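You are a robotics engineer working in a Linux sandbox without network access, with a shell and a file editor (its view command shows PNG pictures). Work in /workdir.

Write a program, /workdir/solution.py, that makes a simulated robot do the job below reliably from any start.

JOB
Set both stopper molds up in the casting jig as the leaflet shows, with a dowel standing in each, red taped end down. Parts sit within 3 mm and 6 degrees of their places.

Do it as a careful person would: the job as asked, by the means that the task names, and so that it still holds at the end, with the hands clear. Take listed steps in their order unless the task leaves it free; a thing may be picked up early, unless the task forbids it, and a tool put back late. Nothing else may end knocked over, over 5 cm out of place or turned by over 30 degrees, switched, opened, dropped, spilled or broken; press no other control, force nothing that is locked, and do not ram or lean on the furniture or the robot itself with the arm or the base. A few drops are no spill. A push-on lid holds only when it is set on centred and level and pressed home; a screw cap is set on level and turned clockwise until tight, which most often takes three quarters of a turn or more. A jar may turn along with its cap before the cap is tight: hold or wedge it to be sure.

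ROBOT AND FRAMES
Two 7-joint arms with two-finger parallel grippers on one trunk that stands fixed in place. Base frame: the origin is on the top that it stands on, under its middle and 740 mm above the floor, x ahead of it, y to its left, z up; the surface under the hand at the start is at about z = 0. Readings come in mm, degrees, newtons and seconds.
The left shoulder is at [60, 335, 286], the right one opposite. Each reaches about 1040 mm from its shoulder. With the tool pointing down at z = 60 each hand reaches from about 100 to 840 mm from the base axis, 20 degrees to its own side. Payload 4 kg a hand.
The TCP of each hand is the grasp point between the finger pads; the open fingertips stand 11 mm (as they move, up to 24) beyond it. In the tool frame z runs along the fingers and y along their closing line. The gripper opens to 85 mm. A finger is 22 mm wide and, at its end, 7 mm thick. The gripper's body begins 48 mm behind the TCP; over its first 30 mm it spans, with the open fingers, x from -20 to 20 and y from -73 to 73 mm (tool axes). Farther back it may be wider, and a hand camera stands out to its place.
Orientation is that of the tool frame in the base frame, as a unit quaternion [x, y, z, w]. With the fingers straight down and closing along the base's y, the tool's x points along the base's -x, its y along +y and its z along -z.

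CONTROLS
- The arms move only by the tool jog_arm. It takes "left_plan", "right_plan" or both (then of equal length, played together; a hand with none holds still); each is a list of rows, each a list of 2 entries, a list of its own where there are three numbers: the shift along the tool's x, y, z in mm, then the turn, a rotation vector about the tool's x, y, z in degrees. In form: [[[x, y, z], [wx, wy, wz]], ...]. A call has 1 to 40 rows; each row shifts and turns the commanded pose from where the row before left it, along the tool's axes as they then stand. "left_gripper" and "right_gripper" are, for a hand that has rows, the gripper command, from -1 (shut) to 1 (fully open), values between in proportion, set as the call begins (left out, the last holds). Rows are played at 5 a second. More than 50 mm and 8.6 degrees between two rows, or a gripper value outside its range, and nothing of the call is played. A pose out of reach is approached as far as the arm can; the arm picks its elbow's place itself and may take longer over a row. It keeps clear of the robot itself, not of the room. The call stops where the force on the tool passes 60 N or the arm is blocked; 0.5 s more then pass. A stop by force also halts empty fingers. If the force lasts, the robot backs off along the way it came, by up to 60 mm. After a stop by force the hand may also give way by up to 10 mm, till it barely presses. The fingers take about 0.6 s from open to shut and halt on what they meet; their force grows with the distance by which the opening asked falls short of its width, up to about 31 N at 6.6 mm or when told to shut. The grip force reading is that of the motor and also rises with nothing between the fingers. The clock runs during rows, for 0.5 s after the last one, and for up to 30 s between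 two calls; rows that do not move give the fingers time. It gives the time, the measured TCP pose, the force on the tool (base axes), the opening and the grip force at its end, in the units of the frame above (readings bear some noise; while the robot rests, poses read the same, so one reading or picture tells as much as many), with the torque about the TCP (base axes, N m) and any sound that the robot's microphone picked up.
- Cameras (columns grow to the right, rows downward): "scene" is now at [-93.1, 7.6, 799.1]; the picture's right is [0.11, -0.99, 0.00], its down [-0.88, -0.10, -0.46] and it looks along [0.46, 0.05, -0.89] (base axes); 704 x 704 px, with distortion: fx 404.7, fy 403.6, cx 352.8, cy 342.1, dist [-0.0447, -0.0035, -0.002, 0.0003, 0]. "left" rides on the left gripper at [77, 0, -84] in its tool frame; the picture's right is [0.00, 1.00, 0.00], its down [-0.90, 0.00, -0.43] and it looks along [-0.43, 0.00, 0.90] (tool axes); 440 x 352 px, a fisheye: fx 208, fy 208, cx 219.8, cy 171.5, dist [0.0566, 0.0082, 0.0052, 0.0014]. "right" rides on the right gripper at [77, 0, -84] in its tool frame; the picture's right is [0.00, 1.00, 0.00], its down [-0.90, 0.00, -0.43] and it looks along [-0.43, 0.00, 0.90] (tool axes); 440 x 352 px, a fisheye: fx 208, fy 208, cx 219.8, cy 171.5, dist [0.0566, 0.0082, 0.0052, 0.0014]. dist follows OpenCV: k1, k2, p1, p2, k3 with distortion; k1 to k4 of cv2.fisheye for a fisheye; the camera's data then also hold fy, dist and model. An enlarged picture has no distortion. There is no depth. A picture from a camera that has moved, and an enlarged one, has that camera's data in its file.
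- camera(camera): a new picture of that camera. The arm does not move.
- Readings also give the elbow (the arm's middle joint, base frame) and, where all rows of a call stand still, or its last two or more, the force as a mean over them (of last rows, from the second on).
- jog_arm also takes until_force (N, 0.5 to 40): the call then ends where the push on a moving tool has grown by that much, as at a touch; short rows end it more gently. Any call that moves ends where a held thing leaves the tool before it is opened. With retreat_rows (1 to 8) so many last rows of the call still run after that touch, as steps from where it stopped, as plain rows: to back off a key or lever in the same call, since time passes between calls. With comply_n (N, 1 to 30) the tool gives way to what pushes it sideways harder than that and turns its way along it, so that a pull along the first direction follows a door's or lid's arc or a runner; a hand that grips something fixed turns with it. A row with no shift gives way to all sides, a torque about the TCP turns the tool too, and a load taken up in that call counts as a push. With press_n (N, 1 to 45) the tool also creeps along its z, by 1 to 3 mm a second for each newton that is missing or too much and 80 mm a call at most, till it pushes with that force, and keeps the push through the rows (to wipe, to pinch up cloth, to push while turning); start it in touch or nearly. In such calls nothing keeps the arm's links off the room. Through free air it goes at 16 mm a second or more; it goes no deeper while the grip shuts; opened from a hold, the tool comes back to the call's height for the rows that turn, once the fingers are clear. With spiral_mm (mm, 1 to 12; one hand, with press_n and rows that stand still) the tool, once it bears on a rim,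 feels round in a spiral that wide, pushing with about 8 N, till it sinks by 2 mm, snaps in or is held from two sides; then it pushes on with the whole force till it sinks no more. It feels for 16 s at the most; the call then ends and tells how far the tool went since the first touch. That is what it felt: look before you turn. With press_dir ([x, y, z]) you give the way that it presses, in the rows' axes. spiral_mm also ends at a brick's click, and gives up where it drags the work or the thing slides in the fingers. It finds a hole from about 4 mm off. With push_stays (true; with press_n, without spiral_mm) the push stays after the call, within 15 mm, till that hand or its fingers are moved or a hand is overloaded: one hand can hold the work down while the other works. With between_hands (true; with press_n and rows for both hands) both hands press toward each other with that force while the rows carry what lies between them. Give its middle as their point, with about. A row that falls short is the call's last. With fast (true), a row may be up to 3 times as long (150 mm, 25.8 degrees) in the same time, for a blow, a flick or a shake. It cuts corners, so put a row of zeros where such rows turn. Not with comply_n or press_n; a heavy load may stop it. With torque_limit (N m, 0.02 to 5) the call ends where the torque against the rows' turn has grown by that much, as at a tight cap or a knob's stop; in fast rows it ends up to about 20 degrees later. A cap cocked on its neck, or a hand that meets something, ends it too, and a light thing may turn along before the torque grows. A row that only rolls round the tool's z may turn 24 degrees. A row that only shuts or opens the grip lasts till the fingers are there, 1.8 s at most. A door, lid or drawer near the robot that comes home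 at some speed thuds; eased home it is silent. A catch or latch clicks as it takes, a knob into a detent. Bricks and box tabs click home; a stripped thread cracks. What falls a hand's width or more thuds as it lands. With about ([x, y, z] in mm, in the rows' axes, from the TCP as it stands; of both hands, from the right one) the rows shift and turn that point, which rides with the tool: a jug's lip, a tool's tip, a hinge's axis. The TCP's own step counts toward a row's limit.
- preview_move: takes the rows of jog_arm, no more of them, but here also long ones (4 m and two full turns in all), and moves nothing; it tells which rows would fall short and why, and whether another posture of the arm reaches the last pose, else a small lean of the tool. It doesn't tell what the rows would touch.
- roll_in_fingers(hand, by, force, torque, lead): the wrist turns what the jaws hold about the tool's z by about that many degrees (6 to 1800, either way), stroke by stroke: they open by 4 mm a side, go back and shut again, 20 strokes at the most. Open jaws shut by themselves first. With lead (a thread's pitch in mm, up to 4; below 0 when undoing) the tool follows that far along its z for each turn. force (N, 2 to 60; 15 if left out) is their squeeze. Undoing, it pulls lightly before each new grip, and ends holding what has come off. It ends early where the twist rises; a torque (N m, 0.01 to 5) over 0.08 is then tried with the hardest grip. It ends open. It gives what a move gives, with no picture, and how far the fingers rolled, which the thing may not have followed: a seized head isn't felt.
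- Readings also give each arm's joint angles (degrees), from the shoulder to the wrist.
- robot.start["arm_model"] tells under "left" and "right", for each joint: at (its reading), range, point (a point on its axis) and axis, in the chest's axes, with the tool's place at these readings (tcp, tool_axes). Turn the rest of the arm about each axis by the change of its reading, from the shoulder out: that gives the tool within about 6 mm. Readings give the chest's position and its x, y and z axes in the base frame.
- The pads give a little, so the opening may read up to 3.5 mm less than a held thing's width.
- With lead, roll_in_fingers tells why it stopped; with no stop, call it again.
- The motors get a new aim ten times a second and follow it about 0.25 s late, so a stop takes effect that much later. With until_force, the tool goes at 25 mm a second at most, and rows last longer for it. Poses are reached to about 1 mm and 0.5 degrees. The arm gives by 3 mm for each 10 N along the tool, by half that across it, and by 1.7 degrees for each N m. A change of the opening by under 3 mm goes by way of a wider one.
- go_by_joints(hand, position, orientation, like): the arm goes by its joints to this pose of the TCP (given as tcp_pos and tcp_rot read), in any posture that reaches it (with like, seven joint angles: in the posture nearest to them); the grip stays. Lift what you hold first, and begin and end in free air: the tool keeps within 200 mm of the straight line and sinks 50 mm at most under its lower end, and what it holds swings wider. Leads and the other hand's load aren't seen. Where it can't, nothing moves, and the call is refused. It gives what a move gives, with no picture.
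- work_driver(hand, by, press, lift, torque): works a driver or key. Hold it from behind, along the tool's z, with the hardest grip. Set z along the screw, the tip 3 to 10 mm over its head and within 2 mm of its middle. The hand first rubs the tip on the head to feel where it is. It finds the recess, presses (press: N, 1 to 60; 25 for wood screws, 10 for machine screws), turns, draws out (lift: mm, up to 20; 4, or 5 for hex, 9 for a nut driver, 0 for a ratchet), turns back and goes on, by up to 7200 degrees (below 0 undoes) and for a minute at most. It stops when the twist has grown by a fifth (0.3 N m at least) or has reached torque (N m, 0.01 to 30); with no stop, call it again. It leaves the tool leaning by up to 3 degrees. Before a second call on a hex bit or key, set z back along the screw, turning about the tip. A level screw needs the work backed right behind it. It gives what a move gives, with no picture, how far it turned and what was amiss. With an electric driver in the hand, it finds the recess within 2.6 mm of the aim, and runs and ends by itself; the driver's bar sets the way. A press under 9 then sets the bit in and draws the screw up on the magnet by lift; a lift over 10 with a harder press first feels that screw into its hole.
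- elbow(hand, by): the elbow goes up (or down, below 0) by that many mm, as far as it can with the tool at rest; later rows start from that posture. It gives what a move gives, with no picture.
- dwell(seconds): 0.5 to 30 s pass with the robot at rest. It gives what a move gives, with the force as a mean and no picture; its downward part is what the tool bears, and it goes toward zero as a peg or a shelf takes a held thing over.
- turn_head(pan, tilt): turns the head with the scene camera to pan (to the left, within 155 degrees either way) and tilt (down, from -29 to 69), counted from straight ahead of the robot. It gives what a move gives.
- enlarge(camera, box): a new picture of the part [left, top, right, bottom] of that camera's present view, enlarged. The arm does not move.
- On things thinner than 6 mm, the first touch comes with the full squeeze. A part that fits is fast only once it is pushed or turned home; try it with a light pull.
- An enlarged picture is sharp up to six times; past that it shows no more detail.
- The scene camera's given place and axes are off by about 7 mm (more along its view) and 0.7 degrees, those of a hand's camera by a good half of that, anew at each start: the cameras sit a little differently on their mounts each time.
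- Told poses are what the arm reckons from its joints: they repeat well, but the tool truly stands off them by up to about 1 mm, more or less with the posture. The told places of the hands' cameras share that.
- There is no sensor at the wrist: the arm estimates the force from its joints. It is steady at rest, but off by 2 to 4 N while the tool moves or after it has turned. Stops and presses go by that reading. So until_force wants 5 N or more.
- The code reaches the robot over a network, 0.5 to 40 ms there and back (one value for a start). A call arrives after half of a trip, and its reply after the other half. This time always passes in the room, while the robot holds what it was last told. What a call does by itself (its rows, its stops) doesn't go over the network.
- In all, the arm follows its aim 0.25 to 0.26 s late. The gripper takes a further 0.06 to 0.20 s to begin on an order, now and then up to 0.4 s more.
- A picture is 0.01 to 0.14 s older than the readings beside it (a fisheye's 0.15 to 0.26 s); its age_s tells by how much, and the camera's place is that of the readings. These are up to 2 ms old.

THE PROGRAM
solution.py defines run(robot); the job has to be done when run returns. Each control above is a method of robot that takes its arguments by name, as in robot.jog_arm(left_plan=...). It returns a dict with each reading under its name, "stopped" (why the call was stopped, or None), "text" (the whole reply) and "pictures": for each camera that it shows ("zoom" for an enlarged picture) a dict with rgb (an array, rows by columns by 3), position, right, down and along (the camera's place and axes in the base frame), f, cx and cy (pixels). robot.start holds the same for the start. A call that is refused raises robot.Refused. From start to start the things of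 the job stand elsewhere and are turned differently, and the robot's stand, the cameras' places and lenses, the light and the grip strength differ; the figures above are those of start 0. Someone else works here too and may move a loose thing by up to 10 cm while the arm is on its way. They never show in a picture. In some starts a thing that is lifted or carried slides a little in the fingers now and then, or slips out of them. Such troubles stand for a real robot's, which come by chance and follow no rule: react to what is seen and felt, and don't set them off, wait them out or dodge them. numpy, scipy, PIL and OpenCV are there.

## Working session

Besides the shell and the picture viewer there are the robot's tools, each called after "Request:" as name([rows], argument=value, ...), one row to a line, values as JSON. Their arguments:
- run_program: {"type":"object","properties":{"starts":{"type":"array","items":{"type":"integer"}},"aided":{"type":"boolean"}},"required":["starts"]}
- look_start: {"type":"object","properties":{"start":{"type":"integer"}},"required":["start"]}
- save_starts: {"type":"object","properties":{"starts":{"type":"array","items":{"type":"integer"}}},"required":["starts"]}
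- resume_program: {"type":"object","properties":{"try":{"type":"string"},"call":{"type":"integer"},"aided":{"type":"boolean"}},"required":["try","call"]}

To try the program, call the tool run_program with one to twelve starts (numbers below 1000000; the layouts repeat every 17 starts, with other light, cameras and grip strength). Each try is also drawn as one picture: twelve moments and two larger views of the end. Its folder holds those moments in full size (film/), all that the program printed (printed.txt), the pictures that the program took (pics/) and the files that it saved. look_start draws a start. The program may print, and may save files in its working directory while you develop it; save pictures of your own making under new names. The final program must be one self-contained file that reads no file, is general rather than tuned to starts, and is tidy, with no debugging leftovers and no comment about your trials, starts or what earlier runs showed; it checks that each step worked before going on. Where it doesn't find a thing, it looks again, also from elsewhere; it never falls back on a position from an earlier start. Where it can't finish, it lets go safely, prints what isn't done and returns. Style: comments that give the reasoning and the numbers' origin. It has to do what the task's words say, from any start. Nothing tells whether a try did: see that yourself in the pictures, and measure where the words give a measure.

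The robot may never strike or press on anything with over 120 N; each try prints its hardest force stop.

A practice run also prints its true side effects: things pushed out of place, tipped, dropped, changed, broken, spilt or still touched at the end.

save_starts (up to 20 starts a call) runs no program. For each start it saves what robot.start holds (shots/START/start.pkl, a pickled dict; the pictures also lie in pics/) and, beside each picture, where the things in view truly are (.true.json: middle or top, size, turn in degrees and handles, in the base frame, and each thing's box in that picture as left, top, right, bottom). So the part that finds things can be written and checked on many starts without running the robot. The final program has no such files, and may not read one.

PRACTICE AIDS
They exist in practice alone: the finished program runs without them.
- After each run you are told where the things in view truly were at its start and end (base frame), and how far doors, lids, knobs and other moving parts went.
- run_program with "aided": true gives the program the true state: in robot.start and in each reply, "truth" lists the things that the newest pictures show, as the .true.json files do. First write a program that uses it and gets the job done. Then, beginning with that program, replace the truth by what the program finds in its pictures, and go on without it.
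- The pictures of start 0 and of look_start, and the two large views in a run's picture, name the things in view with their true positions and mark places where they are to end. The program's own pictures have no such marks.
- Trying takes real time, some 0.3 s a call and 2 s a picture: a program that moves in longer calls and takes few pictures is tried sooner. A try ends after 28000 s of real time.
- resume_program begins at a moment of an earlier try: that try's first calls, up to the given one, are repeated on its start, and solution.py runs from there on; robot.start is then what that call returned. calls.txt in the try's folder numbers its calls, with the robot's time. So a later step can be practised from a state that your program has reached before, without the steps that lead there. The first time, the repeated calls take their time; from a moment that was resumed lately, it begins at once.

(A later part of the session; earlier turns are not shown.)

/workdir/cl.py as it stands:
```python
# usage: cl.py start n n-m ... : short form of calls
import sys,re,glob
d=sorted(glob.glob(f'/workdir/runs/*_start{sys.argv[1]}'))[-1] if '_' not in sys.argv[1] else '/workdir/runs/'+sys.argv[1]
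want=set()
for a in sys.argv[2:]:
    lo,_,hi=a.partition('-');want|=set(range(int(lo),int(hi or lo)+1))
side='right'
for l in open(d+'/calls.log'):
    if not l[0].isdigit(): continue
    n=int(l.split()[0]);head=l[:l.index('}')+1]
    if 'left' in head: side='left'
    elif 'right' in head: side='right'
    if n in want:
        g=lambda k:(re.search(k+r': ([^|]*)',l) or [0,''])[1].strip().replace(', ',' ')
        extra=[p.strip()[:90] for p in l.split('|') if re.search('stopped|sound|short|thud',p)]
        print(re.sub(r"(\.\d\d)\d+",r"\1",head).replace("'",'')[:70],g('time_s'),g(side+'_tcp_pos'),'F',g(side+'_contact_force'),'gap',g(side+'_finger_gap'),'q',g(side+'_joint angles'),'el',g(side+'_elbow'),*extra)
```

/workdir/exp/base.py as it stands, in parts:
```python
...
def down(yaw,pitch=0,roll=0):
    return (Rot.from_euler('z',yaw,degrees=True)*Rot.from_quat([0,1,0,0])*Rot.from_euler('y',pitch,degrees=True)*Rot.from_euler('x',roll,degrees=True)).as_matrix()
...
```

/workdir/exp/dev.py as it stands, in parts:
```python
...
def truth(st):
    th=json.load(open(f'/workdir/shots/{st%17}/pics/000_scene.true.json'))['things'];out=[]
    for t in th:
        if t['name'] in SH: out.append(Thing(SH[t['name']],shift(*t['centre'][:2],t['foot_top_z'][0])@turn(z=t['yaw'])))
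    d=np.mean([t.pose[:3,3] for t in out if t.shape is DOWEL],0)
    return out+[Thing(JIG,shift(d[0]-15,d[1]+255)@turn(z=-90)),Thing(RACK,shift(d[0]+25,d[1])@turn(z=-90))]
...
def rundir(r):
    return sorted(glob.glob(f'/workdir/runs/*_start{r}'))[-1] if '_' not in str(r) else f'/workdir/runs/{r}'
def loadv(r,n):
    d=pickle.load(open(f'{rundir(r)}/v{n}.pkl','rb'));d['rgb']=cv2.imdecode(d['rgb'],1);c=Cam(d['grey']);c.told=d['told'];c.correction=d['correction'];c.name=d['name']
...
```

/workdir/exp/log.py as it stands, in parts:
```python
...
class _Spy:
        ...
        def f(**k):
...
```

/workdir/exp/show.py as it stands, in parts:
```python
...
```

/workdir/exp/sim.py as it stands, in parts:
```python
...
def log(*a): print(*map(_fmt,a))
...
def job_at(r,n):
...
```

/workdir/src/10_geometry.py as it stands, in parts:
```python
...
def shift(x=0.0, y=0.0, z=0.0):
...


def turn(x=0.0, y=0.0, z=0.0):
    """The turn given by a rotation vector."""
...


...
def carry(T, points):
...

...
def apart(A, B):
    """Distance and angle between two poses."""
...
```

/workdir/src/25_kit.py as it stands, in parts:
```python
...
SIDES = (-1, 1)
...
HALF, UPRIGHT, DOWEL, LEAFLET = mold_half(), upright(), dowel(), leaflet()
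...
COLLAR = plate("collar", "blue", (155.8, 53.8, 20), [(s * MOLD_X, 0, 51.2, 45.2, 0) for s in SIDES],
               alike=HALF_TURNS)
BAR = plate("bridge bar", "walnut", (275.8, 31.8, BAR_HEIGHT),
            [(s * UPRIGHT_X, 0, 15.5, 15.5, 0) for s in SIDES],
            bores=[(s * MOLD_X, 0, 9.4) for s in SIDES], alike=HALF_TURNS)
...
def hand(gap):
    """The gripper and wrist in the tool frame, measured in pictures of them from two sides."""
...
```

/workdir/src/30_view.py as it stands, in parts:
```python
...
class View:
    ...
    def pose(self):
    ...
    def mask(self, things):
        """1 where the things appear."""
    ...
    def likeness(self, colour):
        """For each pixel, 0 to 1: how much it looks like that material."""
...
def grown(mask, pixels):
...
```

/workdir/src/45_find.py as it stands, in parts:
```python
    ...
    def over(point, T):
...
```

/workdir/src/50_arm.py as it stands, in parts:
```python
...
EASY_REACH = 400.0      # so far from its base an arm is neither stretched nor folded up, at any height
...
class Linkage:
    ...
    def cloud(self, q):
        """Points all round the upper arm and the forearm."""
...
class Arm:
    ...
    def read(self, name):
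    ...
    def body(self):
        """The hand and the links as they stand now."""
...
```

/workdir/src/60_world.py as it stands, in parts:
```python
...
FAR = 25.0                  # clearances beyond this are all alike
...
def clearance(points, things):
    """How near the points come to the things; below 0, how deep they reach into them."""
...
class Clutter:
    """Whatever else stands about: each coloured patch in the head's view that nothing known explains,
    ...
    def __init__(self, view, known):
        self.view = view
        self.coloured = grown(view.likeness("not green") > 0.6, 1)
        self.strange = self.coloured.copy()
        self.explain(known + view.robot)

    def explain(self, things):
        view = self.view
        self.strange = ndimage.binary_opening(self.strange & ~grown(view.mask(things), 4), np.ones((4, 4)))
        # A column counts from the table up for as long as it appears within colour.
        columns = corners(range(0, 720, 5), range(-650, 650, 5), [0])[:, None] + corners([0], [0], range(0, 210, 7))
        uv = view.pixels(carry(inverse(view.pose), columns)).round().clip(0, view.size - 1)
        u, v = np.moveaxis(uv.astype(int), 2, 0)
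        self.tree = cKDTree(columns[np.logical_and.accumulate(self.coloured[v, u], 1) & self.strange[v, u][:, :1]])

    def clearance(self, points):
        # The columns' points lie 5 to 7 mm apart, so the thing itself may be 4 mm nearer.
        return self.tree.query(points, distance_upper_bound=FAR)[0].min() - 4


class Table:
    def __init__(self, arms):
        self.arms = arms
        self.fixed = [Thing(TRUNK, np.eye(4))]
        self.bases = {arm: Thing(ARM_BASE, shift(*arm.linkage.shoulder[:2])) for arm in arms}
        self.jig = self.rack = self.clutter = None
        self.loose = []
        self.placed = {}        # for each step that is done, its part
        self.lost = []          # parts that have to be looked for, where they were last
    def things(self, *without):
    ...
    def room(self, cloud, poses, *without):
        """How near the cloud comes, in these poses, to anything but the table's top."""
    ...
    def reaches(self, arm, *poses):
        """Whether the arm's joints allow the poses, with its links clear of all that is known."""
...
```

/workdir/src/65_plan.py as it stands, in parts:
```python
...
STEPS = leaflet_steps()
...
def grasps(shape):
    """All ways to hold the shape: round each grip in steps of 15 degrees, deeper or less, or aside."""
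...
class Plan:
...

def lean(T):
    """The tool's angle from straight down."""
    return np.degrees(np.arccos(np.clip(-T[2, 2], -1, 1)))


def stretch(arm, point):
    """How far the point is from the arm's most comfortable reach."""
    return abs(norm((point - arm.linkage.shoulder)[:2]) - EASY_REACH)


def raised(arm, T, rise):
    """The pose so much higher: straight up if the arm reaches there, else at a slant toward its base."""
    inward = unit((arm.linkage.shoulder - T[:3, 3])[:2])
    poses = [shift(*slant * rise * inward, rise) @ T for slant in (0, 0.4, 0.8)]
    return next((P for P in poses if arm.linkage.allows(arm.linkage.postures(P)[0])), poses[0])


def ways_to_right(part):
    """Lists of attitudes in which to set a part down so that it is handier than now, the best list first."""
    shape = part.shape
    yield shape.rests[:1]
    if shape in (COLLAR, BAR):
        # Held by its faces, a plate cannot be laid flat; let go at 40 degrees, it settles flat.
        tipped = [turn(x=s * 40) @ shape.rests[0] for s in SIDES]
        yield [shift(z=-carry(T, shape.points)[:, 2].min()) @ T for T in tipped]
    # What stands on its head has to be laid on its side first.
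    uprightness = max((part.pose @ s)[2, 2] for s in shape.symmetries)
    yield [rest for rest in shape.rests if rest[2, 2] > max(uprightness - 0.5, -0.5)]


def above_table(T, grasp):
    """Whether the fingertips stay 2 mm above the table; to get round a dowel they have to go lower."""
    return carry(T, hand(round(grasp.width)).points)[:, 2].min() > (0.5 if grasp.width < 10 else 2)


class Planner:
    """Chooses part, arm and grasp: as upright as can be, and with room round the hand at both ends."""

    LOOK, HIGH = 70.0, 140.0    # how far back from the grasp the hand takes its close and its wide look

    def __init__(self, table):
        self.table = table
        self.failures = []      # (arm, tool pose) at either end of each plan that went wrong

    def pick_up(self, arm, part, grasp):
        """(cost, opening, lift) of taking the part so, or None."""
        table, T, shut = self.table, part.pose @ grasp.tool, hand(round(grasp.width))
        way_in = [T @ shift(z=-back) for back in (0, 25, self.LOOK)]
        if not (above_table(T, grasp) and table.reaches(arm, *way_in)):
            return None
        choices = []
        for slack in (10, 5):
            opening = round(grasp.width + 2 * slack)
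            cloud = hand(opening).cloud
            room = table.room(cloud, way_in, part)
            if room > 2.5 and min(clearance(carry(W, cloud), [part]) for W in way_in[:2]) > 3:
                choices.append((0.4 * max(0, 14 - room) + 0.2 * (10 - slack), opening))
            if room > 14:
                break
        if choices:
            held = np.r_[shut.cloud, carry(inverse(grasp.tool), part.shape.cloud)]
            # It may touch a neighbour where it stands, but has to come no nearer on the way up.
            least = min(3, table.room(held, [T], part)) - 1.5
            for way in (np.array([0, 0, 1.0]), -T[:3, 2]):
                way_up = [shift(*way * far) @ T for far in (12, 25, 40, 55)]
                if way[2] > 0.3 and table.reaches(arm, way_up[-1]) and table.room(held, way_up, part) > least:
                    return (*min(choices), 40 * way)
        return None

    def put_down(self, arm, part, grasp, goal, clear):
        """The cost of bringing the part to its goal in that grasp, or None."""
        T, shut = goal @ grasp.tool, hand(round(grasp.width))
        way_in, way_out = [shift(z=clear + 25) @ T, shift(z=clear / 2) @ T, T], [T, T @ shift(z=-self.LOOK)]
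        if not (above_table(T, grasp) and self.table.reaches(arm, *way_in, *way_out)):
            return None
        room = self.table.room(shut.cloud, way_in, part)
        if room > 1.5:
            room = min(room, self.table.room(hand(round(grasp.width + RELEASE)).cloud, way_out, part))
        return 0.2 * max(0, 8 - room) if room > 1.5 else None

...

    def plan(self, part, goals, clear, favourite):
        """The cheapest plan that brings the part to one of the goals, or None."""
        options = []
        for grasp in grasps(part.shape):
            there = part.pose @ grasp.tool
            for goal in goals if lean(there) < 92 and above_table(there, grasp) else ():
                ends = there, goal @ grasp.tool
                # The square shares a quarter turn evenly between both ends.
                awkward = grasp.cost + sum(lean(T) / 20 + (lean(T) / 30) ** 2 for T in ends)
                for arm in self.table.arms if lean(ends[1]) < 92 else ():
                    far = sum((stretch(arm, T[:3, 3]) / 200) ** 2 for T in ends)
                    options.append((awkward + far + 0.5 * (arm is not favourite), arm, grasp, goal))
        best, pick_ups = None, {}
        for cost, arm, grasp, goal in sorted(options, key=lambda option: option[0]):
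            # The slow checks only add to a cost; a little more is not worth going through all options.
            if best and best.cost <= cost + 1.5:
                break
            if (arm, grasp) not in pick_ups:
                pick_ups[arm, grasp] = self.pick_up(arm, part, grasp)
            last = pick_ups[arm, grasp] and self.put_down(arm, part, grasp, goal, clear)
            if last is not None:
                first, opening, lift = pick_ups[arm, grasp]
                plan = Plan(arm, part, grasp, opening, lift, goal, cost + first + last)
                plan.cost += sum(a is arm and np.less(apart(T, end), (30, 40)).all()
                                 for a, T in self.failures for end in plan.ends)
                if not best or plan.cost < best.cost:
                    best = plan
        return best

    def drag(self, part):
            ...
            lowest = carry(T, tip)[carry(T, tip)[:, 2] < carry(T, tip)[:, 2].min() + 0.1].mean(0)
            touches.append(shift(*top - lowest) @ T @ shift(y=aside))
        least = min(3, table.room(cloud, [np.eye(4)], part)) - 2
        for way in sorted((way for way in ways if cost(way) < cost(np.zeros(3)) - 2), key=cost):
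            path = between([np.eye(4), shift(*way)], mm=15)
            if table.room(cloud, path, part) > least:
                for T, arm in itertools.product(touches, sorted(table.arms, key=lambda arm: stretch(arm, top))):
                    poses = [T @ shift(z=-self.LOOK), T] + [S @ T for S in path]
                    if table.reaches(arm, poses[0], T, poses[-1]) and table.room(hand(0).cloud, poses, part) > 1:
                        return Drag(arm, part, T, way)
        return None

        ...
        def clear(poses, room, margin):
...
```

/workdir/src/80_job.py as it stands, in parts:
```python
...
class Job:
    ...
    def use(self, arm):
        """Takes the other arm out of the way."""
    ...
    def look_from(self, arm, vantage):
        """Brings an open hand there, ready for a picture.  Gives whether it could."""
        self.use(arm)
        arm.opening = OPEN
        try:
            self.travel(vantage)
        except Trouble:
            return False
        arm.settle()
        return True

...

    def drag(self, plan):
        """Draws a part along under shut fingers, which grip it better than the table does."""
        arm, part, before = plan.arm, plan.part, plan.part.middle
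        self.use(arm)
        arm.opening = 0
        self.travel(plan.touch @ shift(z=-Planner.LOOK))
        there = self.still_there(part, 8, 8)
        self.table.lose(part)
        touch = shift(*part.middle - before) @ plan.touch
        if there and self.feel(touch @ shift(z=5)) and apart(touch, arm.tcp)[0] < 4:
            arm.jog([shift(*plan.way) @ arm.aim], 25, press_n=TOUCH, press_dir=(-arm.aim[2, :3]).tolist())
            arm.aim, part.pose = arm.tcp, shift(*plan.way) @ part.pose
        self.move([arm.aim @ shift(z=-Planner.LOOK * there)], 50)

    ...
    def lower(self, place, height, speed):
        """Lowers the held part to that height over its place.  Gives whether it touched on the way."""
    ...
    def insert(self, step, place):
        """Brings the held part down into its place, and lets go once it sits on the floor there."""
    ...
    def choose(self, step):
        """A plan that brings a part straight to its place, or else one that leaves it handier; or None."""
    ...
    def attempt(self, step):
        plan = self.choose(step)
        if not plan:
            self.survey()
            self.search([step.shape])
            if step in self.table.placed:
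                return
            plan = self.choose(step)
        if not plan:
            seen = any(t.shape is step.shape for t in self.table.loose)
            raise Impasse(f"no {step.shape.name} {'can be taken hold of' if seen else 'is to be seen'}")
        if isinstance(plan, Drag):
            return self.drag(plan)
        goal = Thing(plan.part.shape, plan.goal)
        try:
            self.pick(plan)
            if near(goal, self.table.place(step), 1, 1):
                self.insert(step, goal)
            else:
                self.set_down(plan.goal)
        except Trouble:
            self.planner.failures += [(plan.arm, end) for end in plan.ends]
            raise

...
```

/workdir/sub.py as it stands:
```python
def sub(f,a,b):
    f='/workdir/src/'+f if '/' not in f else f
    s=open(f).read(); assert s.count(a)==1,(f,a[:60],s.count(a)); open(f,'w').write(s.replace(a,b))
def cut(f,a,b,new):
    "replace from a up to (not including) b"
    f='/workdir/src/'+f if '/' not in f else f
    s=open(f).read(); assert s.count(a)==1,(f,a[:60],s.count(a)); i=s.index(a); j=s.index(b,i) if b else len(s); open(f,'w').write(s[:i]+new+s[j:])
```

```bash
cd /workdir; n=$(grep -n "attempt left dowel" runs/025_start1/log.txt | head -1 | cut -d: -f1); tail -n +$n runs/025_start1/log.txt | grep -v "travel\|candidate\|hold changed\|steered\|lowered" | cut -c1-210 | head -70
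```

```text
480s #316 > attempt left dowel
480s #316 choose -> Plan(right <dowel [300.9 -235.0 88.3] yaw -89.9 up [-0 -0.01 1]> tcp [301.3 -235.1 154.2] lean 0/0 cam 90/90 w 8 gc 0.0 open 28 cost 0.5) (7.7)
492s #320   confirm <dowel [300.9 -235.0 88.3] yaw -89.9 up [-0 -0.01 1]> <dowel [300.1 -235.2 88.2] yaw -89.8 up [-0 -0 1]> q0.93 f0.94 e19
492s #320   confirm <dowel [301.1 -315.2 88.4] yaw -90.0 up [-0 -0 1]> <dowel [300.2 -315.4 88.3] yaw -90.1 up [0 0 1]> q0.94 f0.98 e24
494s #323 look_at -> <dowel [300.3 -235.3 89.4] yaw -89.6 up [0 -0 1]> q0.98 f0.99 e102 (0.1)
499s #326 look_at -> <dowel [300.5 -234.9 89.9] yaw -89.9 up [0 0 1]> q0.97 f0.99 e99 (0.1)
512s #332 SOUND thud
514s #334 SABOTAGE dowel T([306.1 -18.5 371.0] cam 90 lean 0) 0
516s #335 ! attempt Trouble('the part left the fingers')
516s #335 > survey
521s #347   confirm <dowel [301.1 -315.2 88.4] yaw -90.0 up [-0 -0 1]> <dowel [301.0 -314.2 88.2] yaw -90.0 up [-0.01 -0.01 1]> q1.00 f0.97 e19
521s #348   confirm <dowel [300.6 -234.9 88.3] yaw -89.9 up [0 -0 1]> <dowel [298.4 -234.3 87.6] yaw -89.8 up [-0 -0 1]> q0.14 f0.73 e-23
521s #349 > attempt left dowel
521s #349 choose -> Plan(right <dowel [301.1 -315.2 88.4] yaw -90.0 up [-0 -0 1]> tcp [301.4 -315.2 154.3] lean 0/0 cam 90/90 w 8 gc 0.0 open 28 cost 2.2) (4.2)
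560s #353   confirm <dowel [301.1 -315.2 88.4] yaw -90.0 up [-0 -0 1]> <dowel [300.3 -315.5 88.3] yaw -90.0 up [0 -0 1]> q1.00 f0.90 e21
563s #356 look_at -> <dowel [300.5 -315.2 90.0] yaw -89.9 up [0 -0 1]> q0.99 f0.99 e105 (0.1)
567s #359 look_at -> <dowel [300.4 -315.0 89.8] yaw -89.7 up [0 0 1]> q0.98 f0.99 e103 (0.1)
573s #364 SABOTAGE dowel T([300.5 -322.6 243.1] cam 90 lean 0) 0
574s #365 ! attempt Trouble('the part left the fingers')
574s #365 > survey
578s #377   confirm <dowel [422.1 109.8 3.94] yaw -102.6 up [1 0 0]> <dowel [423.3 111.1 3.94] yaw -102.6 up [1 0 0]> q0.97 f0.98 e25
578s #378   confirm <dowel [301.6 -323.6 85.0] yaw -89.7 up [0 0 1]> <dowel [303.5 -322.4 85.2] yaw -89.7 up [0.01 0 1]> q0.05 f0.40 e-33
578s #379   confirm <dowel [300.6 -234.9 88.3] yaw -89.9 up [0 -0 1]> <dowel [298.5 -234.5 87.8] yaw -89.9 up [-0.01 -0.01 1]> q0.16 f0.73 e-22
578s #380   confirm <dowel [300.7 -314.9 88.3] yaw -89.9 up [0 -0 1]> <dowel [300.5 -314.9 88.3] yaw -89.9 up [-0 0 1]> q0.08 f0.50 e-31
578s #386 > inspect dowel [308.1 -417.6 20.0]
643s #395   anyhow <dowel [303.6 -403.7 33.3] yaw 97.5 up [1 0 0.03]> q0.92 f0.99 e222
643s #395 > inspect dowel [310.2 -423.8 20.0]
643s #395 > inspect dowel [313.6 -489.9 20.0]
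643s #395 > inspect dowel [310.3 -490.9 20.0]
643s #395 > inspect dowel [301.6 -323.6 0]
643s #395 > attempt left dowel
643s #395 choose -> Plan(right <dowel [422.1 109.8 3.94] yaw -102.6 up [1 0 0]> tcp [391.7 157.7 26.9] lean 30/60 cam 122/120 w 8 gc 4.1 open 28 cost 14.5) (44.2)
679s #399   confirm <dowel [422.1 109.8 3.94] yaw -102.6 up [1 0 0]> <dowel [421.5 110.5 3.94] yaw -102.6 up [1 0 0]> q0.97 f0.98 e26
681s #402 look_at -> <dowel [423.3 108.8 3.94] yaw -102.5 up [1 0 0]> q1.00 f0.99 e116 (0.1)
686s #405 look_at -> <dowel [422.9 109.2 3.94] yaw -102.5 up [1 0 0]> q0.98 f0.99 e120 (0.1)
696s #412 in_hand -> <dowel [284.7 29.1 241.6] yaw -60.4 up [-0 -0.01 1]> q0.94 f0.98 e180 (2.7)
701s #416 in_hand -> <dowel [284.5 29.3 220.9] yaw -60.2 up [-0 0 1]> q0.94 f0.99 e173 (2.6)
720s #428 in place? <dowel [285.1 28.1 107.8] yaw -59.9 up [-0 0 1]> q0.96 f0.98 e110 [0.78 0.12]
720s #428 > attempt right dowel
720s #428 choose -> Drag(right <dowel [303.6 -403.7 33.3] yaw 97.5 up [1 0 0.03]> T([310.3 -394.8 61.0] cam 52 lean 50) [-12.98 99.2 0]) (127.1)
756s #432 look_at -> <dowel [303.9 -403.5 34.1] yaw 97.1 up [1 -0 0.03]> q0.96 f0.99 e107 (0.1)
767s #435 > survey
774s #450   confirm <dowel [291.0 -304.3 34.1] yaw 97.1 up [1 -0 0.03]> <dowel [291.8 -326.1 33.7] yaw 104.6 up [1 0 0.04]> q0.71 f0.72 e64
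774s #451   confirm <dowel [300.6 -234.9 88.3] yaw -89.9 up [0 -0 1]> <dowel [298.5 -234.6 87.8] yaw -89.9 up [-0.01 -0 1]> q0.16 f0.73 e-21
774s #452   confirm <dowel [300.7 -314.9 88.3] yaw -89.9 up [0 -0 1]> <dowel [300.6 -315.1 88.3] yaw -89.8 up [-0.01 -0 1]> q0.08 f0.51 e-31
774s #458 > inspect dowel [320.4 -426.7 20.0]
837s #467   anyhow <dowel [311.0 -395.4 32.7] yaw 105.1 up [1 -0 0.03]> q0.84 f0.99 e196
837s #467 > inspect dowel [323.8 -431.2 20.0]
837s #467 > inspect dowel [291.0 -304.3 0]
837s #467 > attempt right dowel
837s #467 choose -> Drag(right <dowel [311.0 -395.4 32.7] yaw 105.1 up [1 -0 0.03]> T([311.0 -395.2 62.8] cam 60 lean 25) [-15.61 57.9 0]) (130.7)
872s #471 look_at -> <dowel [310.6 -395.7 33.1] yaw 104.8 up [1 -0 0.03]> q0.89 f0.99 e106 (0.1)
881s #474 > survey
886s #488   confirm <dowel [295.0 -337.7 33.1] yaw 104.8 up [1 -0 0.03]> <dowel [300.5 -356.7 33.0] yaw 104.2 up [1 -0 0.05]> q0.73 f0.88 e69
886s #489   confirm <dowel [300.6 -234.9 88.3] yaw -89.9 up [0 -0 1]> <dowel [298.4 -234.7 87.8] yaw -89.9 up [-0.01 -0 1]> q0.16 f0.73 e-21
886s #490   confirm <dowel [300.7 -314.9 88.3] yaw -89.9 up [0 -0 1]> <dowel [300.3 -315.5 88.4] yaw -89.8 up [-0.01 0 1]> q0.09 f0.50 e-29
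886s #496 > inspect dowel [322.2 -428.3 20.0]
945s #505   anyhow <dowel [310.6 -394.6 33.0] yaw 105.1 up [1 -0 0.04]> q0.84 f0.99 e200
945s #505 > inspect dowel [323.8 -431.0 20.0]
945s #505 > inspect dowel [295.0 -337.7 0]
945s #505 > attempt right dowel
945s #505 choose -> Drag(right <dowel [310.6 -394.6 33.0] yaw 105.1 up [1 -0 0.04]> T([310.6 -394.4 63.1] cam 60 lean 25) [-15.61 57.9 0]) (130.7)
980s #509 look_at -> <dowel [310.4 -394.9 33.1] yaw 104.3 up [1 0 0.02]> q0.91 f0.99 e110 (0.1)
989s #512 > survey
995s #526   confirm <dowel [294.8 -336.9 33.1] yaw 104.3 up [1 0 0.02]> <dowel [300.1 -354.7 32.2] yaw 104.6 up [1 0 0.03]> q0.77 f0.85 e73
995s #527   confirm <dowel [300.6 -234.9 88.3] yaw -89.9 up [0 -0 1]> <dowel [298.5 -234.7 87.8] yaw -89.9 up [-0.02 -0.01 1]> q0.14 f0.73 e-23
995s #528   confirm <dowel [300.7 -314.9 88.3] yaw -89.9 up [0 -0 1]> <dowel [300.3 -315.2 88.3] yaw -89.9 up [0 0.01 1]> q0.09 f0.50 e-30
995s #534 > inspect dowel [321.6 -427.4 20.0]
1052s #543   anyhow <dowel [310.4 -393.5 33.0] yaw 105.0 up [1 -0 0.04]> q0.84 f0.99 e198
1052s #543 > inspect dowel [323.7 -430.3 20.0]
```

```bash
cd /workdir; python exp/show.py 450 4 1:387r 391r 395r 432r;  n=$(grep -n "#543 > inspect" runs/025_start1/log.txt | head -1 | cut -d: -f1); tail -n +$n runs/025_start1/log.txt | grep "choose\|look_at\|anyhow\|!" | cut -c1-190 | head -50
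```

```text
1052s #543 choose -> Drag(right <dowel [310.4 -393.5 33.0] yaw 105.0 up [1 -0 0.04]> T([310.3 -393.3 63.1] cam 60 lean 25) [-15.57 57.9 0]) (133.3)
1087s #547 look_at -> <dowel [310.4 -393.9 33.1] yaw 104.9 up [1 0 0.03]> q0.92 f0.99 e112 (0.1)
1161s #581   anyhow <dowel [310.2 -392.5 32.8] yaw 105.1 up [1 0 0.04]> q0.84 f0.99 e201
1161s #581 choose -> Drag(right <dowel [310.2 -392.5 32.8] yaw 105.1 up [1 0 0.04]> T([310.2 -392.3 62.9] cam 60 lean 25) [-15.6 57.9 0]) (128.3)
1196s #585 look_at -> <dowel [310.2 -392.7 33.7] yaw 105.6 up [1 0 0.05]> q0.90 f0.99 e110 (0.1)
1269s #619   anyhow <dowel [309.4 -390.8 32.7] yaw 105.0 up [1 -0 0.04]> q0.83 f0.99 e194
1269s #619 choose -> Drag(right <dowel [309.4 -390.8 32.7] yaw 105.0 up [1 -0 0.04]> T([309.4 -390.7 62.8] cam 60 lean 25) [-15.53 58.0 0]) (127.2)
1304s #623 look_at -> <dowel [309.0 -391.3 33.1] yaw 104.8 up [1 0 0.03]> q0.93 f0.99 e113 (0.1)
1378s #657   anyhow <dowel [309.2 -390.2 32.7] yaw 105.0 up [1 0 0.03]> q0.84 f0.99 e202
1378s #657 choose -> Drag(right <dowel [309.2 -390.2 32.7] yaw 105.0 up [1 0 0.03]> T([309.2 -390.1 62.8] cam 60 lean 25) [-15.58 57.9 0]) (124.3)
1413s #661 look_at -> <dowel [309.0 -390.3 33.1] yaw 104.5 up [1 -0 0.02]> q0.96 f0.99 e118 (0.1)
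1486s #695   anyhow <dowel [309.0 -389.6 32.7] yaw 105.0 up [1 0 0.03]> q0.85 f0.99 e204
1486s #695 choose -> Drag(right <dowel [309.0 -389.6 32.7] yaw 105.0 up [1 0 0.03]> T([309.0 -389.4 62.8] cam 60 lean 25) [-15.57 57.9 0]) (125.9)
1521s #699 look_at -> <dowel [308.7 -389.8 33.0] yaw 104.9 up [1 0 0.03]> q0.93 f0.99 e114 (0.1)
1594s #733   anyhow <dowel [308.3 -387.9 32.3] yaw 105.1 up [1 -0 0.03]> q0.84 f0.99 e202
1594s #733 choose -> Drag(right <dowel [308.3 -387.9 32.3] yaw 105.1 up [1 -0 0.03]> T([308.2 -387.8 62.4] cam 60 lean 25) [-15.59 57.9 0]) (127.4)
1629s #737 look_at -> <dowel [307.8 -388.2 32.6] yaw 103.9 up [1 -0 0.01]> q0.94 f0.99 e116 (0.1)
1698s #771   anyhow <dowel [307.8 -386.7 32.4] yaw 105.0 up [1 0 0.03]> q0.85 f0.99 e206
1698s #771 choose -> Drag(right <dowel [307.8 -386.7 32.4] yaw 105.0 up [1 0 0.03]> T([307.7 -386.6 62.5] cam 60 lean 25) [-15.53 58.0 0]) (126.6)
1732s #775 look_at -> <dowel [307.6 -386.9 33.1] yaw 105.1 up [1 -0 0.03]> q0.95 f0.99 e117 (0.1)
1805s #809   anyhow <dowel [307.4 -386.2 32.4] yaw 105.0 up [1 -0 0.03]> q0.86 f0.99 e208
1805s #809 choose -> Drag(right <dowel [307.4 -386.2 32.4] yaw 105.0 up [1 -0 0.03]> T([307.3 -386.0 62.5] cam 60 lean 25) [-15.54 58.0 0]) (124.5)
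1839s #813 look_at -> <dowel [307.4 -386.8 33.0] yaw 105.0 up [1 0 0.04]> q0.97 f0.99 e121 (0.1)
1907s #847   anyhow <dowel [307.4 -385.7 31.9] yaw 105.0 up [1 -0 0.04]> q0.86 f0.99 e208
1907s #847 choose -> Drag(right <dowel [307.4 -385.7 31.9] yaw 105.0 up [1 -0 0.04]> T([307.4 -385.5 62.1] cam 60 lean 25) [-15.51 58.0 0]) (136.3)
1942s #851 look_at -> <dowel [307.5 -385.9 33.1] yaw 104.7 up [1 0 0.03]> q0.94 f0.99 e115 (0.1)
2017s #885   anyhow <dowel [306.5 -383.6 32.3] yaw 105.0 up [1 -0 0.03]> q0.85 f0.99 e208
2017s #885 choose -> Drag(right <dowel [306.5 -383.6 32.3] yaw 105.0 up [1 -0 0.03]> T([306.5 -383.5 62.4] cam 15 lean 25) [-15.49 58.0 0]) (127.1)
2053s #889 look_at -> <dowel [306.4 -384.2 33.2] yaw 104.6 up [1 0 0.03]> q0.94 f0.99 e98 (0.1)
2124s #923   anyhow <dowel [297.6 -373.7 32.0] yaw 104.8 up [1 -0 0.03]> q0.91 f0.99 e225
2124s #923 choose -> Drag(right <dowel [297.6 -373.7 32.0] yaw 104.8 up [1 -0 0.03]> T([297.6 -373.5 62.1] cam 60 lean 25) [-25.5 96.7 0]) (123.5)
2159s #927 look_at -> <dowel [297.5 -373.8 32.8] yaw 104.8 up [1 -0 0.03]> q0.95 f0.99 e118 (0.1)
2236s #961   anyhow <dowel [269.1 -366.1 20.9] yaw 107.3 up [0.98 -0 0.21]> q0.91 f0.99 e221
2236s #961 choose -> Plan(right <dowel [269.1 -366.1 20.9] yaw 107.3 up [0.98 -0 0.21]> tcp [278.5 -424.1 38.2] lean 58/60 cam 133/-30 w 8 gc 0.0 open 28 cost 16.5) (25.8)
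2282s #970 look_at -> <dowel [268.5 -366.2 21.8] yaw 107.3 up [0.98 0 0.21]> q0.97 f0.98 e106 (0.1)
2287s #973 ! attempt Trouble('the part is not where the hand expected it')
2299s #989 choose -> Plan(right <dowel [269.6 -366.3 20.7] yaw 107.1 up [0.98 -0 0.21]> tcp [276.1 -421.3 38.5] lean 58/60 cam 133/-30 w 8 gc 0.7 open 28 cost 18.6) (35.5)
2343s #997 look_at -> <dowel [268.5 -366.3 22.0] yaw 107.4 up [0.98 -0 0.21]> q0.96 f0.92 e104 (0.1)
2348s #1000 ! attempt Trouble('the part is not where the hand expected it')
2358s #1015 choose -> Plan(right <dowel [269.7 -366.2 20.8] yaw 107.2 up [0.98 0 0.21]> tcp [276.3 -421.2 38.4] lean 58/60 cam 133/-30 w 8 gc 0.7 open 28 cost 20.8) (38.6)
2402s #1023 look_at -> <dowel [268.7 -366.2 21.9] yaw 107.3 up [0.98 -0 0.21]> q0.98 f0.96 e108 (0.1)
2407s #1026 ! attempt Trouble('the part is not where the hand expected it')
```

View /tmp/a.png

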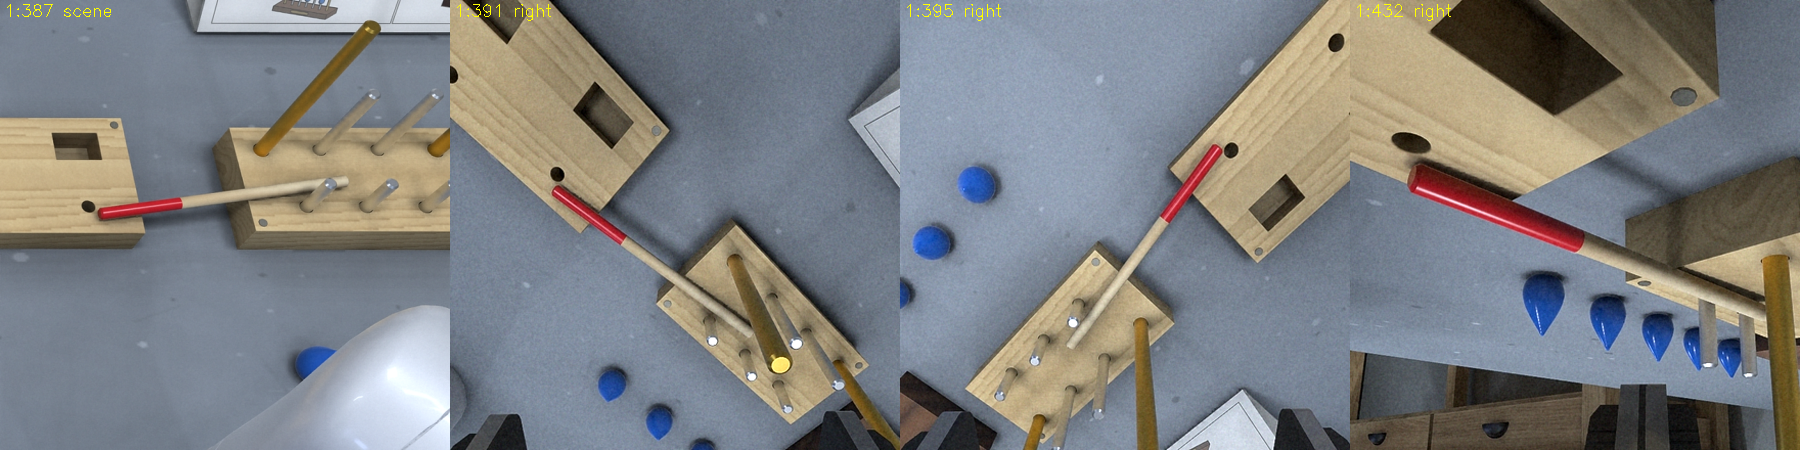

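```bash
cd /workdir; python cl.py 1 433-435 472-474 971-973 | cut -c1-330; python exp/show.py 500 3 1:471 970 1023
```

```text
433 jog_arm {right_plan: 16, right_gripper: -1.0, until_force: 6.0} 760.4 [309.4 -395.4 61.0] F [-0.7 0.5 0.2] gap 0.0 q [44.6 56.2 40.9 114.5 0.3 56.5 45.4] el [316.1 -88.1 516.0] stopped in row 16 (right hand): the force on the tool changed by as much as was asked; the
434 jog_arm {right_plan: 21, right_gripper: -1.0, press_n: 6.0, press_ 765.1 [296.8 -295.5 53.4] F [0.7 0.4 -0.7] gap 0.0 q [53.5 56.5 35.5 108.8 -5.0 66.2 36.8] el [274.9 -50.0 515.0]
435 jog_arm {right_plan: 8, right_gripper: -1.0} 767.2 [329.3 -252.9 99.2] F [-0.7 0.8 -1.7] gap 0.0 q [54.6 53.5 35.9 98.7 -3.6 79.2 35.2] el [262.0 -56.0 533.0]
472 jog_arm {right_plan: 15, right_gripper: -1.0, until_force: 6.0} 875.6 [312.2 -394.7 63.0] F [-1.2 -0.9 2.4] gap 0.0 q [18.5 32.4 13.7 129.9 21.7 35.8 34.5] el [277.0 -263.0 639.8] stopped in row 15 (right hand): the force on the tool changed by as much as was asked; the
473 jog_arm {right_plan: 12, right_gripper: -1.0, press_n: 6.0, press_ 878.5 [296.5 -337.1 60.8] F [-0.4 -1.4 4.7] gap 0.0 q [26.9 32.6 10.6 130.1 17.9 38.0 27.0] el [264.9 -232.0 640.0]
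474 jog_arm {right_plan: 8, right_gripper: -1.0} 880.7 [311.5 -311.5 124.0] F [-1.2 0.0 -0.7] gap 0.0 q [28.5 24.4 8.3 123.0 14.9 53.6 28.6] el [216.0 -251.0 669.1]
971 jog_arm {right_plan: 14, right_gripper: -0.34, until_force: 6.0} 2284.9 [265.3 -436.7 48.8] F [0.9 0.6 0.4] gap 28.3 q [-58.3 62.7 37.4 135.0 -63.6 80.9 -66.5] el [252.0 -653.0 474.8] stopped in row 12 (right hand): the force on the tool changed by as much as was asked; the
972 jog_arm {right_plan: 1, right_gripper: -0.34} 2285.6 [265.1 -436.9 49.9] F [1.3 0.5 -0.3] gap 28.3 q [-58.3 62.6 37.4 135.1 -63.4 81.0 -66.6] el [250.8 -653.1 476.1]
973 jog_arm {right_plan: 5, right_gripper: -0.34} 2287.2 [236.8 -466.8 76.4] F [-1.2 -1.0 -0.3] gap 28.3 q [-61.6 58.3 41.7 130.8 -55.3 84.7 -71.0] el [225.1 -649.8 502.9]
```

View /tmp/a.png

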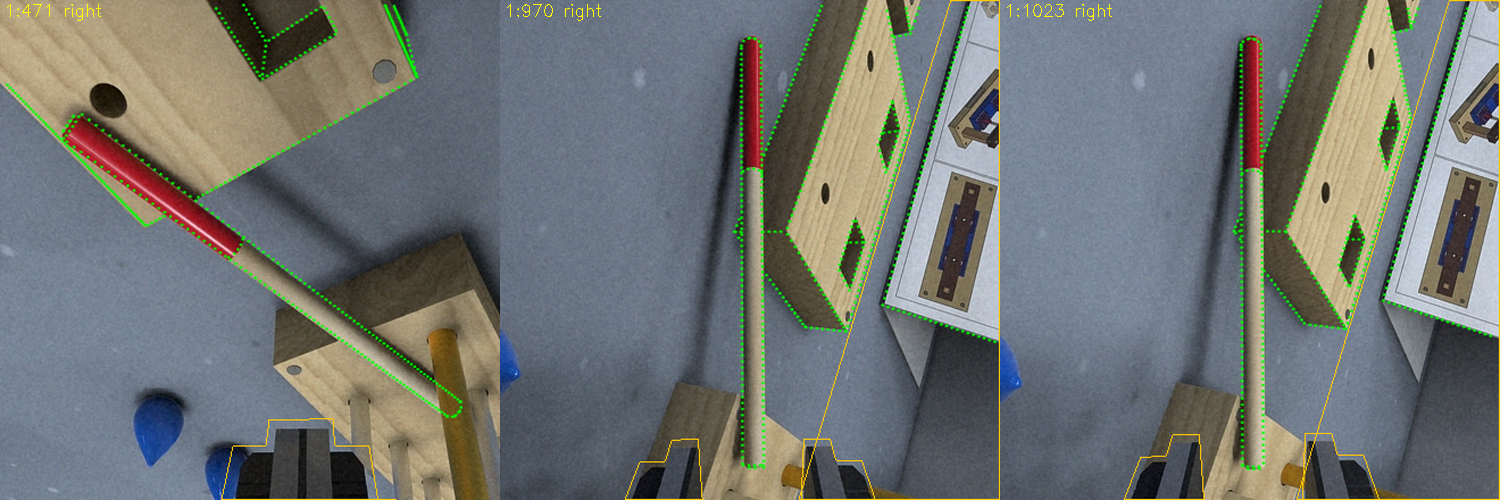

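```bash
cd /workdir; cat > /tmp/t2.py <<'E'
exec(open('/workdir/exp/sim.py').read())
r=rundir(1);ns=sorted(int(f.split('/v')[-1][:-4]) for f in glob.glob(r+'/v*.pkl'))
n=[n for n in ns if 974<n<985 and loadv(1,n).f<450][0];v=loadv(1,n);job=job_at(1,970)
v.robot=[t for a in job.arms for t in a.body()]
c=Clutter(v,job.table.things());P=c.tree.data
H=np.zeros((144,260));np.maximum.at(H,((P[:,0]/5).astype(int),((P[:,1]+650)/5).astype(int)),P[:,2]+7)
print('x\\y',list(range(-405,-470,-5)))
for x in range(260,310,5): print(x,[int(H[x//5,(y+650)//5]) for y in range(-405,-470,-5)])
a=(v.rgb[...,::-1]*1.4).clip(0,255).astype(np.uint8);b=a.copy();b[c.strange]=(0,0,255);l=np.dstack([v.likeness('not green')*255]*3).astype(np.uint8)
cv2.imwrite('/tmp/a.png',np.hstack([cv2.resize(x[270:420,480:680],None,fx=3,fy=3,interpolation=0) for x in (a,l,b)]))
print(len(hand(28).cloud))
E
python /tmp/t2.py
```

```text
x\y [-405, -410, -415, -420, -425, -430, -435, -440, -445, -450, -455, -460, -465]
260 [0, 0, 0, 0, 0, 0, 0, 0, 0, 0, 0, 0, 0]
265 [0, 0, 0, 0, 0, 0, 0, 0, 0, 0, 0, 0, 0]
270 [0, 0, 0, 0, 0, 0, 0, 0, 0, 0, 0, 0, 0]
275 [0, 0, 0, 0, 0, 0, 0, 0, 0, 0, 0, 0, 0]
280 [0, 0, 0, 0, 0, 0, 0, 0, 0, 0, 0, 0, 0]
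285 [0, 0, 0, 0, 0, 0, 0, 0, 0, 0, 0, 0, 0]
290 [0, 0, 0, 0, 0, 0, 0, 0, 0, 0, 0, 0, 0]
295 [0, 0, 0, 0, 0, 0, 0, 0, 0, 0, 0, 0, 0]
300 [0, 0, 0, 0, 0, 0, 0, 0, 0, 0, 0, 0, 0]
305 [0, 0, 0, 0, 0, 0, 0, 0, 0, 0, 0, 0, 0]
6474
```

View /tmp/a.png

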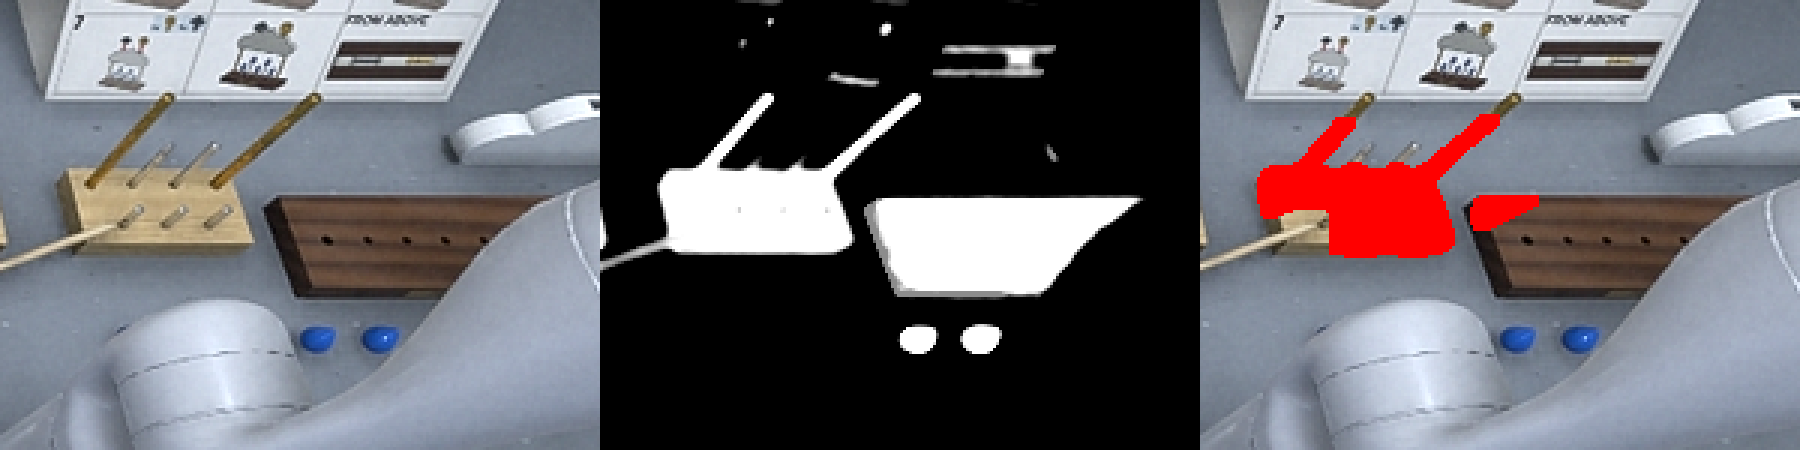

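```bash
cd /workdir; cat > /tmp/ed.py <<'E'
import sys; sys.path.insert(0,'/workdir')
from sub import *
cut('60_world.py','        self.strange = self.coloured.copy()','        # A column counts','''        self.unexplained = self.coloured.copy()
        self.dowels = []
        self.explain(known)

    def explain(self, things):
        view = self.view
        self.unexplained &= ~grown(view.mask([t for t in things if t.shape is not DOWEL]), 4)
        self.dowels += [t for t in things if t.shape is DOWEL]
        # A dowel is too thin to explain a patch that it lies on, so the patch grows back under it.
        strange = ndimage.binary_opening(self.unexplained & ~grown(view.mask(self.dowels), 2), np.ones((4, 4)))
        strange = grown(strange, 5) & self.unexplained
''')
sub('60_world.py','& self.strange[v, u][:, :1]','& strange[v, u][:, :1]')
cut('60_world.py','    def clearance(self, points):','class Table','''    def clearance(self, points):
        # The columns' points lie 5 to 7 mm apart, so the thing itself may be 4 mm nearer.
        return self.tree.query(points, distance_upper_bound=FAR)[0].min() - 4


''')
cut('65_plan.py','def lean(T):','def raised(','''def lean(T):
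    """The tool's angle from straight down."""
    return np.degrees(np.arccos(np.clip(-T[..., 2, 2], -1, 1)))


def stretch(arm, point):
    """How far the point is from the arm's most comfortable reach."""
    return abs(norm((point - arm.linkage.shoulder)[..., :2], axis=-1) - EASY_REACH)


''')
cut('65_plan.py','def ways_to_right','class Planner','''def ways_to_right(part):
    """Lists of attitudes in which to set a part down so that it is handier than now, the best list first."""
    shape = part.shape
    lists = [shape.rests[:1]]
    if shape in (COLLAR, BAR):
        # Held by its faces, a plate cannot be laid flat; let go at 40 degrees, it settles flat.
        tipped = [turn(x=s * 40) @ shape.rests[0] for s in SIDES]
        lists.append([shift(z=-carry(T, shape.points)[:, 2].min()) @ T for T in tipped])
    # What stands on its head has to be laid on its side first.
    uprightness = max((part.pose @ s)[2, 2] for s in shape.symmetries)
    lists.append([rest for rest in shape.rests[1:] if rest[2, 2] > max(uprightness - 0.5, -0.5)])
    # Of the poses that are all the same for the shape, take the one that needs the least tipping.
    return [[max((rest @ s for s in shape.symmetries), key=lambda T: T[2, :3] @ part.pose[2, :3]) for rest in rests]
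            for rests in lists if rests]


def above_table(T, grasp):
    """Whether the fingertips stay 2 mm above the table; to get round a dowel they have to go lower."""
    return carry(T, hand(round(grasp.width)).points)[:, 2].min() > (0.5 if grasp.width < 10 else 2)


''')
cut('65_plan.py','    def plan(self, part, goals','    def drag(self','''    def failed(self, arm, T):
        """How often something went wrong with the tool near that pose."""
        return sum(a is arm and np.less(apart(T, other), (30, 40)).all() for a, other in self.failures)

    def plan(self, part, goals, clear, favourite):
        """The cheapest plan that brings the part to one of the goals, or None."""
        arms, holds = self.table.arms, grasps(part.shape)
        holds = [g for g in holds if lean(part.pose @ g.tool) < 92 and above_table(part.pose @ g.tool, g)]
        if not (holds and goals):
            return None
        tools = np.array([grasp.tool for grasp in holds])
        ends = part.pose @ tools, np.array(goals)[:, None] @ tools
        # The square shares a quarter turn evenly between both ends.
        awkward = [g.cost for g in holds] + sum(lean(T) / 20 + (lean(T) / 30) ** 2 for T in ends)
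        awkward[lean(ends[1]) > 92] = np.inf
        costs = np.array([awkward + sum((stretch(arm, T[..., :3, 3]) / 200) ** 2 for T in ends)
                          + 0.5 * (arm is not favourite) for arm in arms])

        @functools.lru_cache(maxsize=None)
        def pick_up(arm, grasp):
            return self.failed(arm, part.pose @ grasp.tool) < 2 and self.pick_up(arm, part, grasp)

        best = None
        for a, g, h in zip(*np.unravel_index(np.argsort(costs, axis=None, kind="stable"), costs.shape)):
            cost, arm, goal, grasp = costs[a, g, h], arms[a], goals[g], holds[h]
            # The slow checks only add to a cost; a little more is not worth going through all options.
            if cost + 1.5 >= (best.cost if best else np.inf):
                break
            last = self.put_down(arm, part, grasp, goal, clear) if pick_up(arm, grasp) else None
            if last is not None:
                first, opening, lift = pick_up(arm, grasp)
                plan = Plan(arm, part, grasp, opening, lift, goal, cost + first + last)
                plan.cost += sum(self.failed(arm, end) for end in plan.ends)
                if not best or plan.cost < best.cost:
                    best = plan
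        return best

''')
sub('65_plan.py','''        if not (above_table(T, grasp) and table.reaches(arm, *way_in)):
            return None
        choices = []''','''        # A tenth of the hand's points is enough to rule most grasps out quickly.
        if not (above_table(T, grasp) and table.room(shut.cloud[::10], [T], part) > 2.5 and table.reaches(arm, *way_in)):
            return None
        choices = []''')
sub('65_plan.py','''        if not (above_table(T, grasp) and self.table.reaches(arm, *way_in, *way_out)):
''','''        if not (above_table(T, grasp) and self.table.room(shut.cloud[::10], [T], part) > 1.5
                and self.table.reaches(arm, *way_in, *way_out)):
''')
sub('65_plan.py','''                    if table.reaches(arm, poses[0], T, poses[-1]) and table.room(hand(0).cloud, poses, part) > 1:
''','''                    if (self.failed(arm, T) < 2 and table.reaches(arm, poses[0], T, poses[-1])
                            and all(table.room(hand(0).cloud, [P], part) > 1 for P in poses)):
''')
sub('80_job.py','''        self.use(arm)
        arm.opening = 0
''','''        # It counts as a failure at once, so that one which moves nothing is not made over and over.
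        self.planner.failures.append((arm, plan.touch))
        self.use(arm)
        arm.opening = 0
''')
sub('80_job.py','''                return
            plan = self.choose(step)
''','''                return
            self.planner.failures.clear()
            plan = self.choose(step)
''')
E
python /tmp/ed.py
cat > /tmp/t2.py <<'E'
exec(open('/workdir/exp/sim.py').read())
import cProfile,pstats
r=rundir(1);ns=sorted(int(f.split('/v')[-1][:-4]) for f in glob.glob(r+'/v*.pkl'))
for lo,at,st in ((44,320,-2),(365,399,-2),(365,432,-1),(974,997,-1)):
    n=[n for n in ns if lo<n<lo+12 and loadv(1,n).f<450][0];v=loadv(1,n);job=job_at(1,at)
    job.table.clutter=Clutter(v,job.table.things()+v.things+(truth(1) if lo<50 else []))
    pr=cProfile.Profile();t=time.time();pr.enable();p=job.choose(STEPS[st]);pr.disable();log(p,getattr(p,'goal',0),time.time()-t)
    if at==432: pstats.Stats(pr).sort_stats('cumtime').print_stats(12)
E
python /tmp/t2.py | cut -c1-220 | grep -v "^$"
```

```text
Plan(right <dowel [300.9 -235.0 88.3] yaw -89.9 up [-0 -0.01 1]> tcp [301.3 -235.1 154.2] lean 0/0 cam 90/90 w 8 gc 0.0 open 28 cost 1.0) T([285.1 28.2 22.0] cam -90 lean 180) 0.72
Plan(right <dowel [422.1 109.8 3.94] yaw -102.6 up [1 0 0]> tcp [391.7 157.7 26.9] lean 30/60 cam 122/120 w 8 gc 4.1 open 28 cost 15.0) T([285.1 28.2 22.0] cam -60 lean 180) 5.74
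Plan(left <dowel [303.6 -403.7 33.3] yaw 97.5 up [1 0 0.03]> tcp [295.6 -342.8 53.9] lean 17/15 cam 97/90 w 8 gc 7.1 open 28 cost 16.7) T([410.0 185.0 3.94] cam 45 lean 90) 9.43
         3118030 function calls (3117980 primitive calls) in 9.432 seconds
   Ordered by: cumulative time
   List reduced from 158 to 12 due to restriction <12>
   ncalls  tottime  percall  cumtime  percall filename:lineno(function)
        1    0.000    0.000    9.432    9.432 /workdir/src/80_job.py:389(choose)
        2    0.214    0.107    9.338    4.669 /workdir/src/65_plan.py:195(plan)
     9013    0.029    0.000    8.368    0.001 /workdir/src/65_plan.py:209(pick_up)
     9283    0.026    0.000    8.336    0.001 /workdir/src/60_world.py:101(room)
     9013    0.065    0.000    8.327    0.001 /workdir/src/65_plan.py:140(pick_up)
        2    0.000    0.000    5.369    2.685 /workdir/src/80_job.py:398(<genexpr>)
     9457    4.704    0.000    4.866    0.001 /workdir/src/60_world.py:48(clearance)
     9666    1.174    0.000    3.403    0.000 /workdir/src/60_world.py:9(clearance)
   345749    1.086    0.000    1.086    0.000 {method 'reduce' of 'numpy.ufunc' objects}
   242600    0.769    0.000    0.806    0.000 /workdir/src/10_geometry.py:29(carry)
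   188165    0.052    0.000    0.489    0.000 /workdir/src/20_shape.py:78(middle)
Plan(left <dowel [269.6 -366.3 20.7] yaw 107.1 up [0.98 -0 0.21]> tcp [249.6 -301.4 27.1] lean 12/0 cam -73/90 w 8 gc 5.5 open 18 cost 12.9) T([170.0 -65.0 3.94] cam -135 lean 90) 8.76
```

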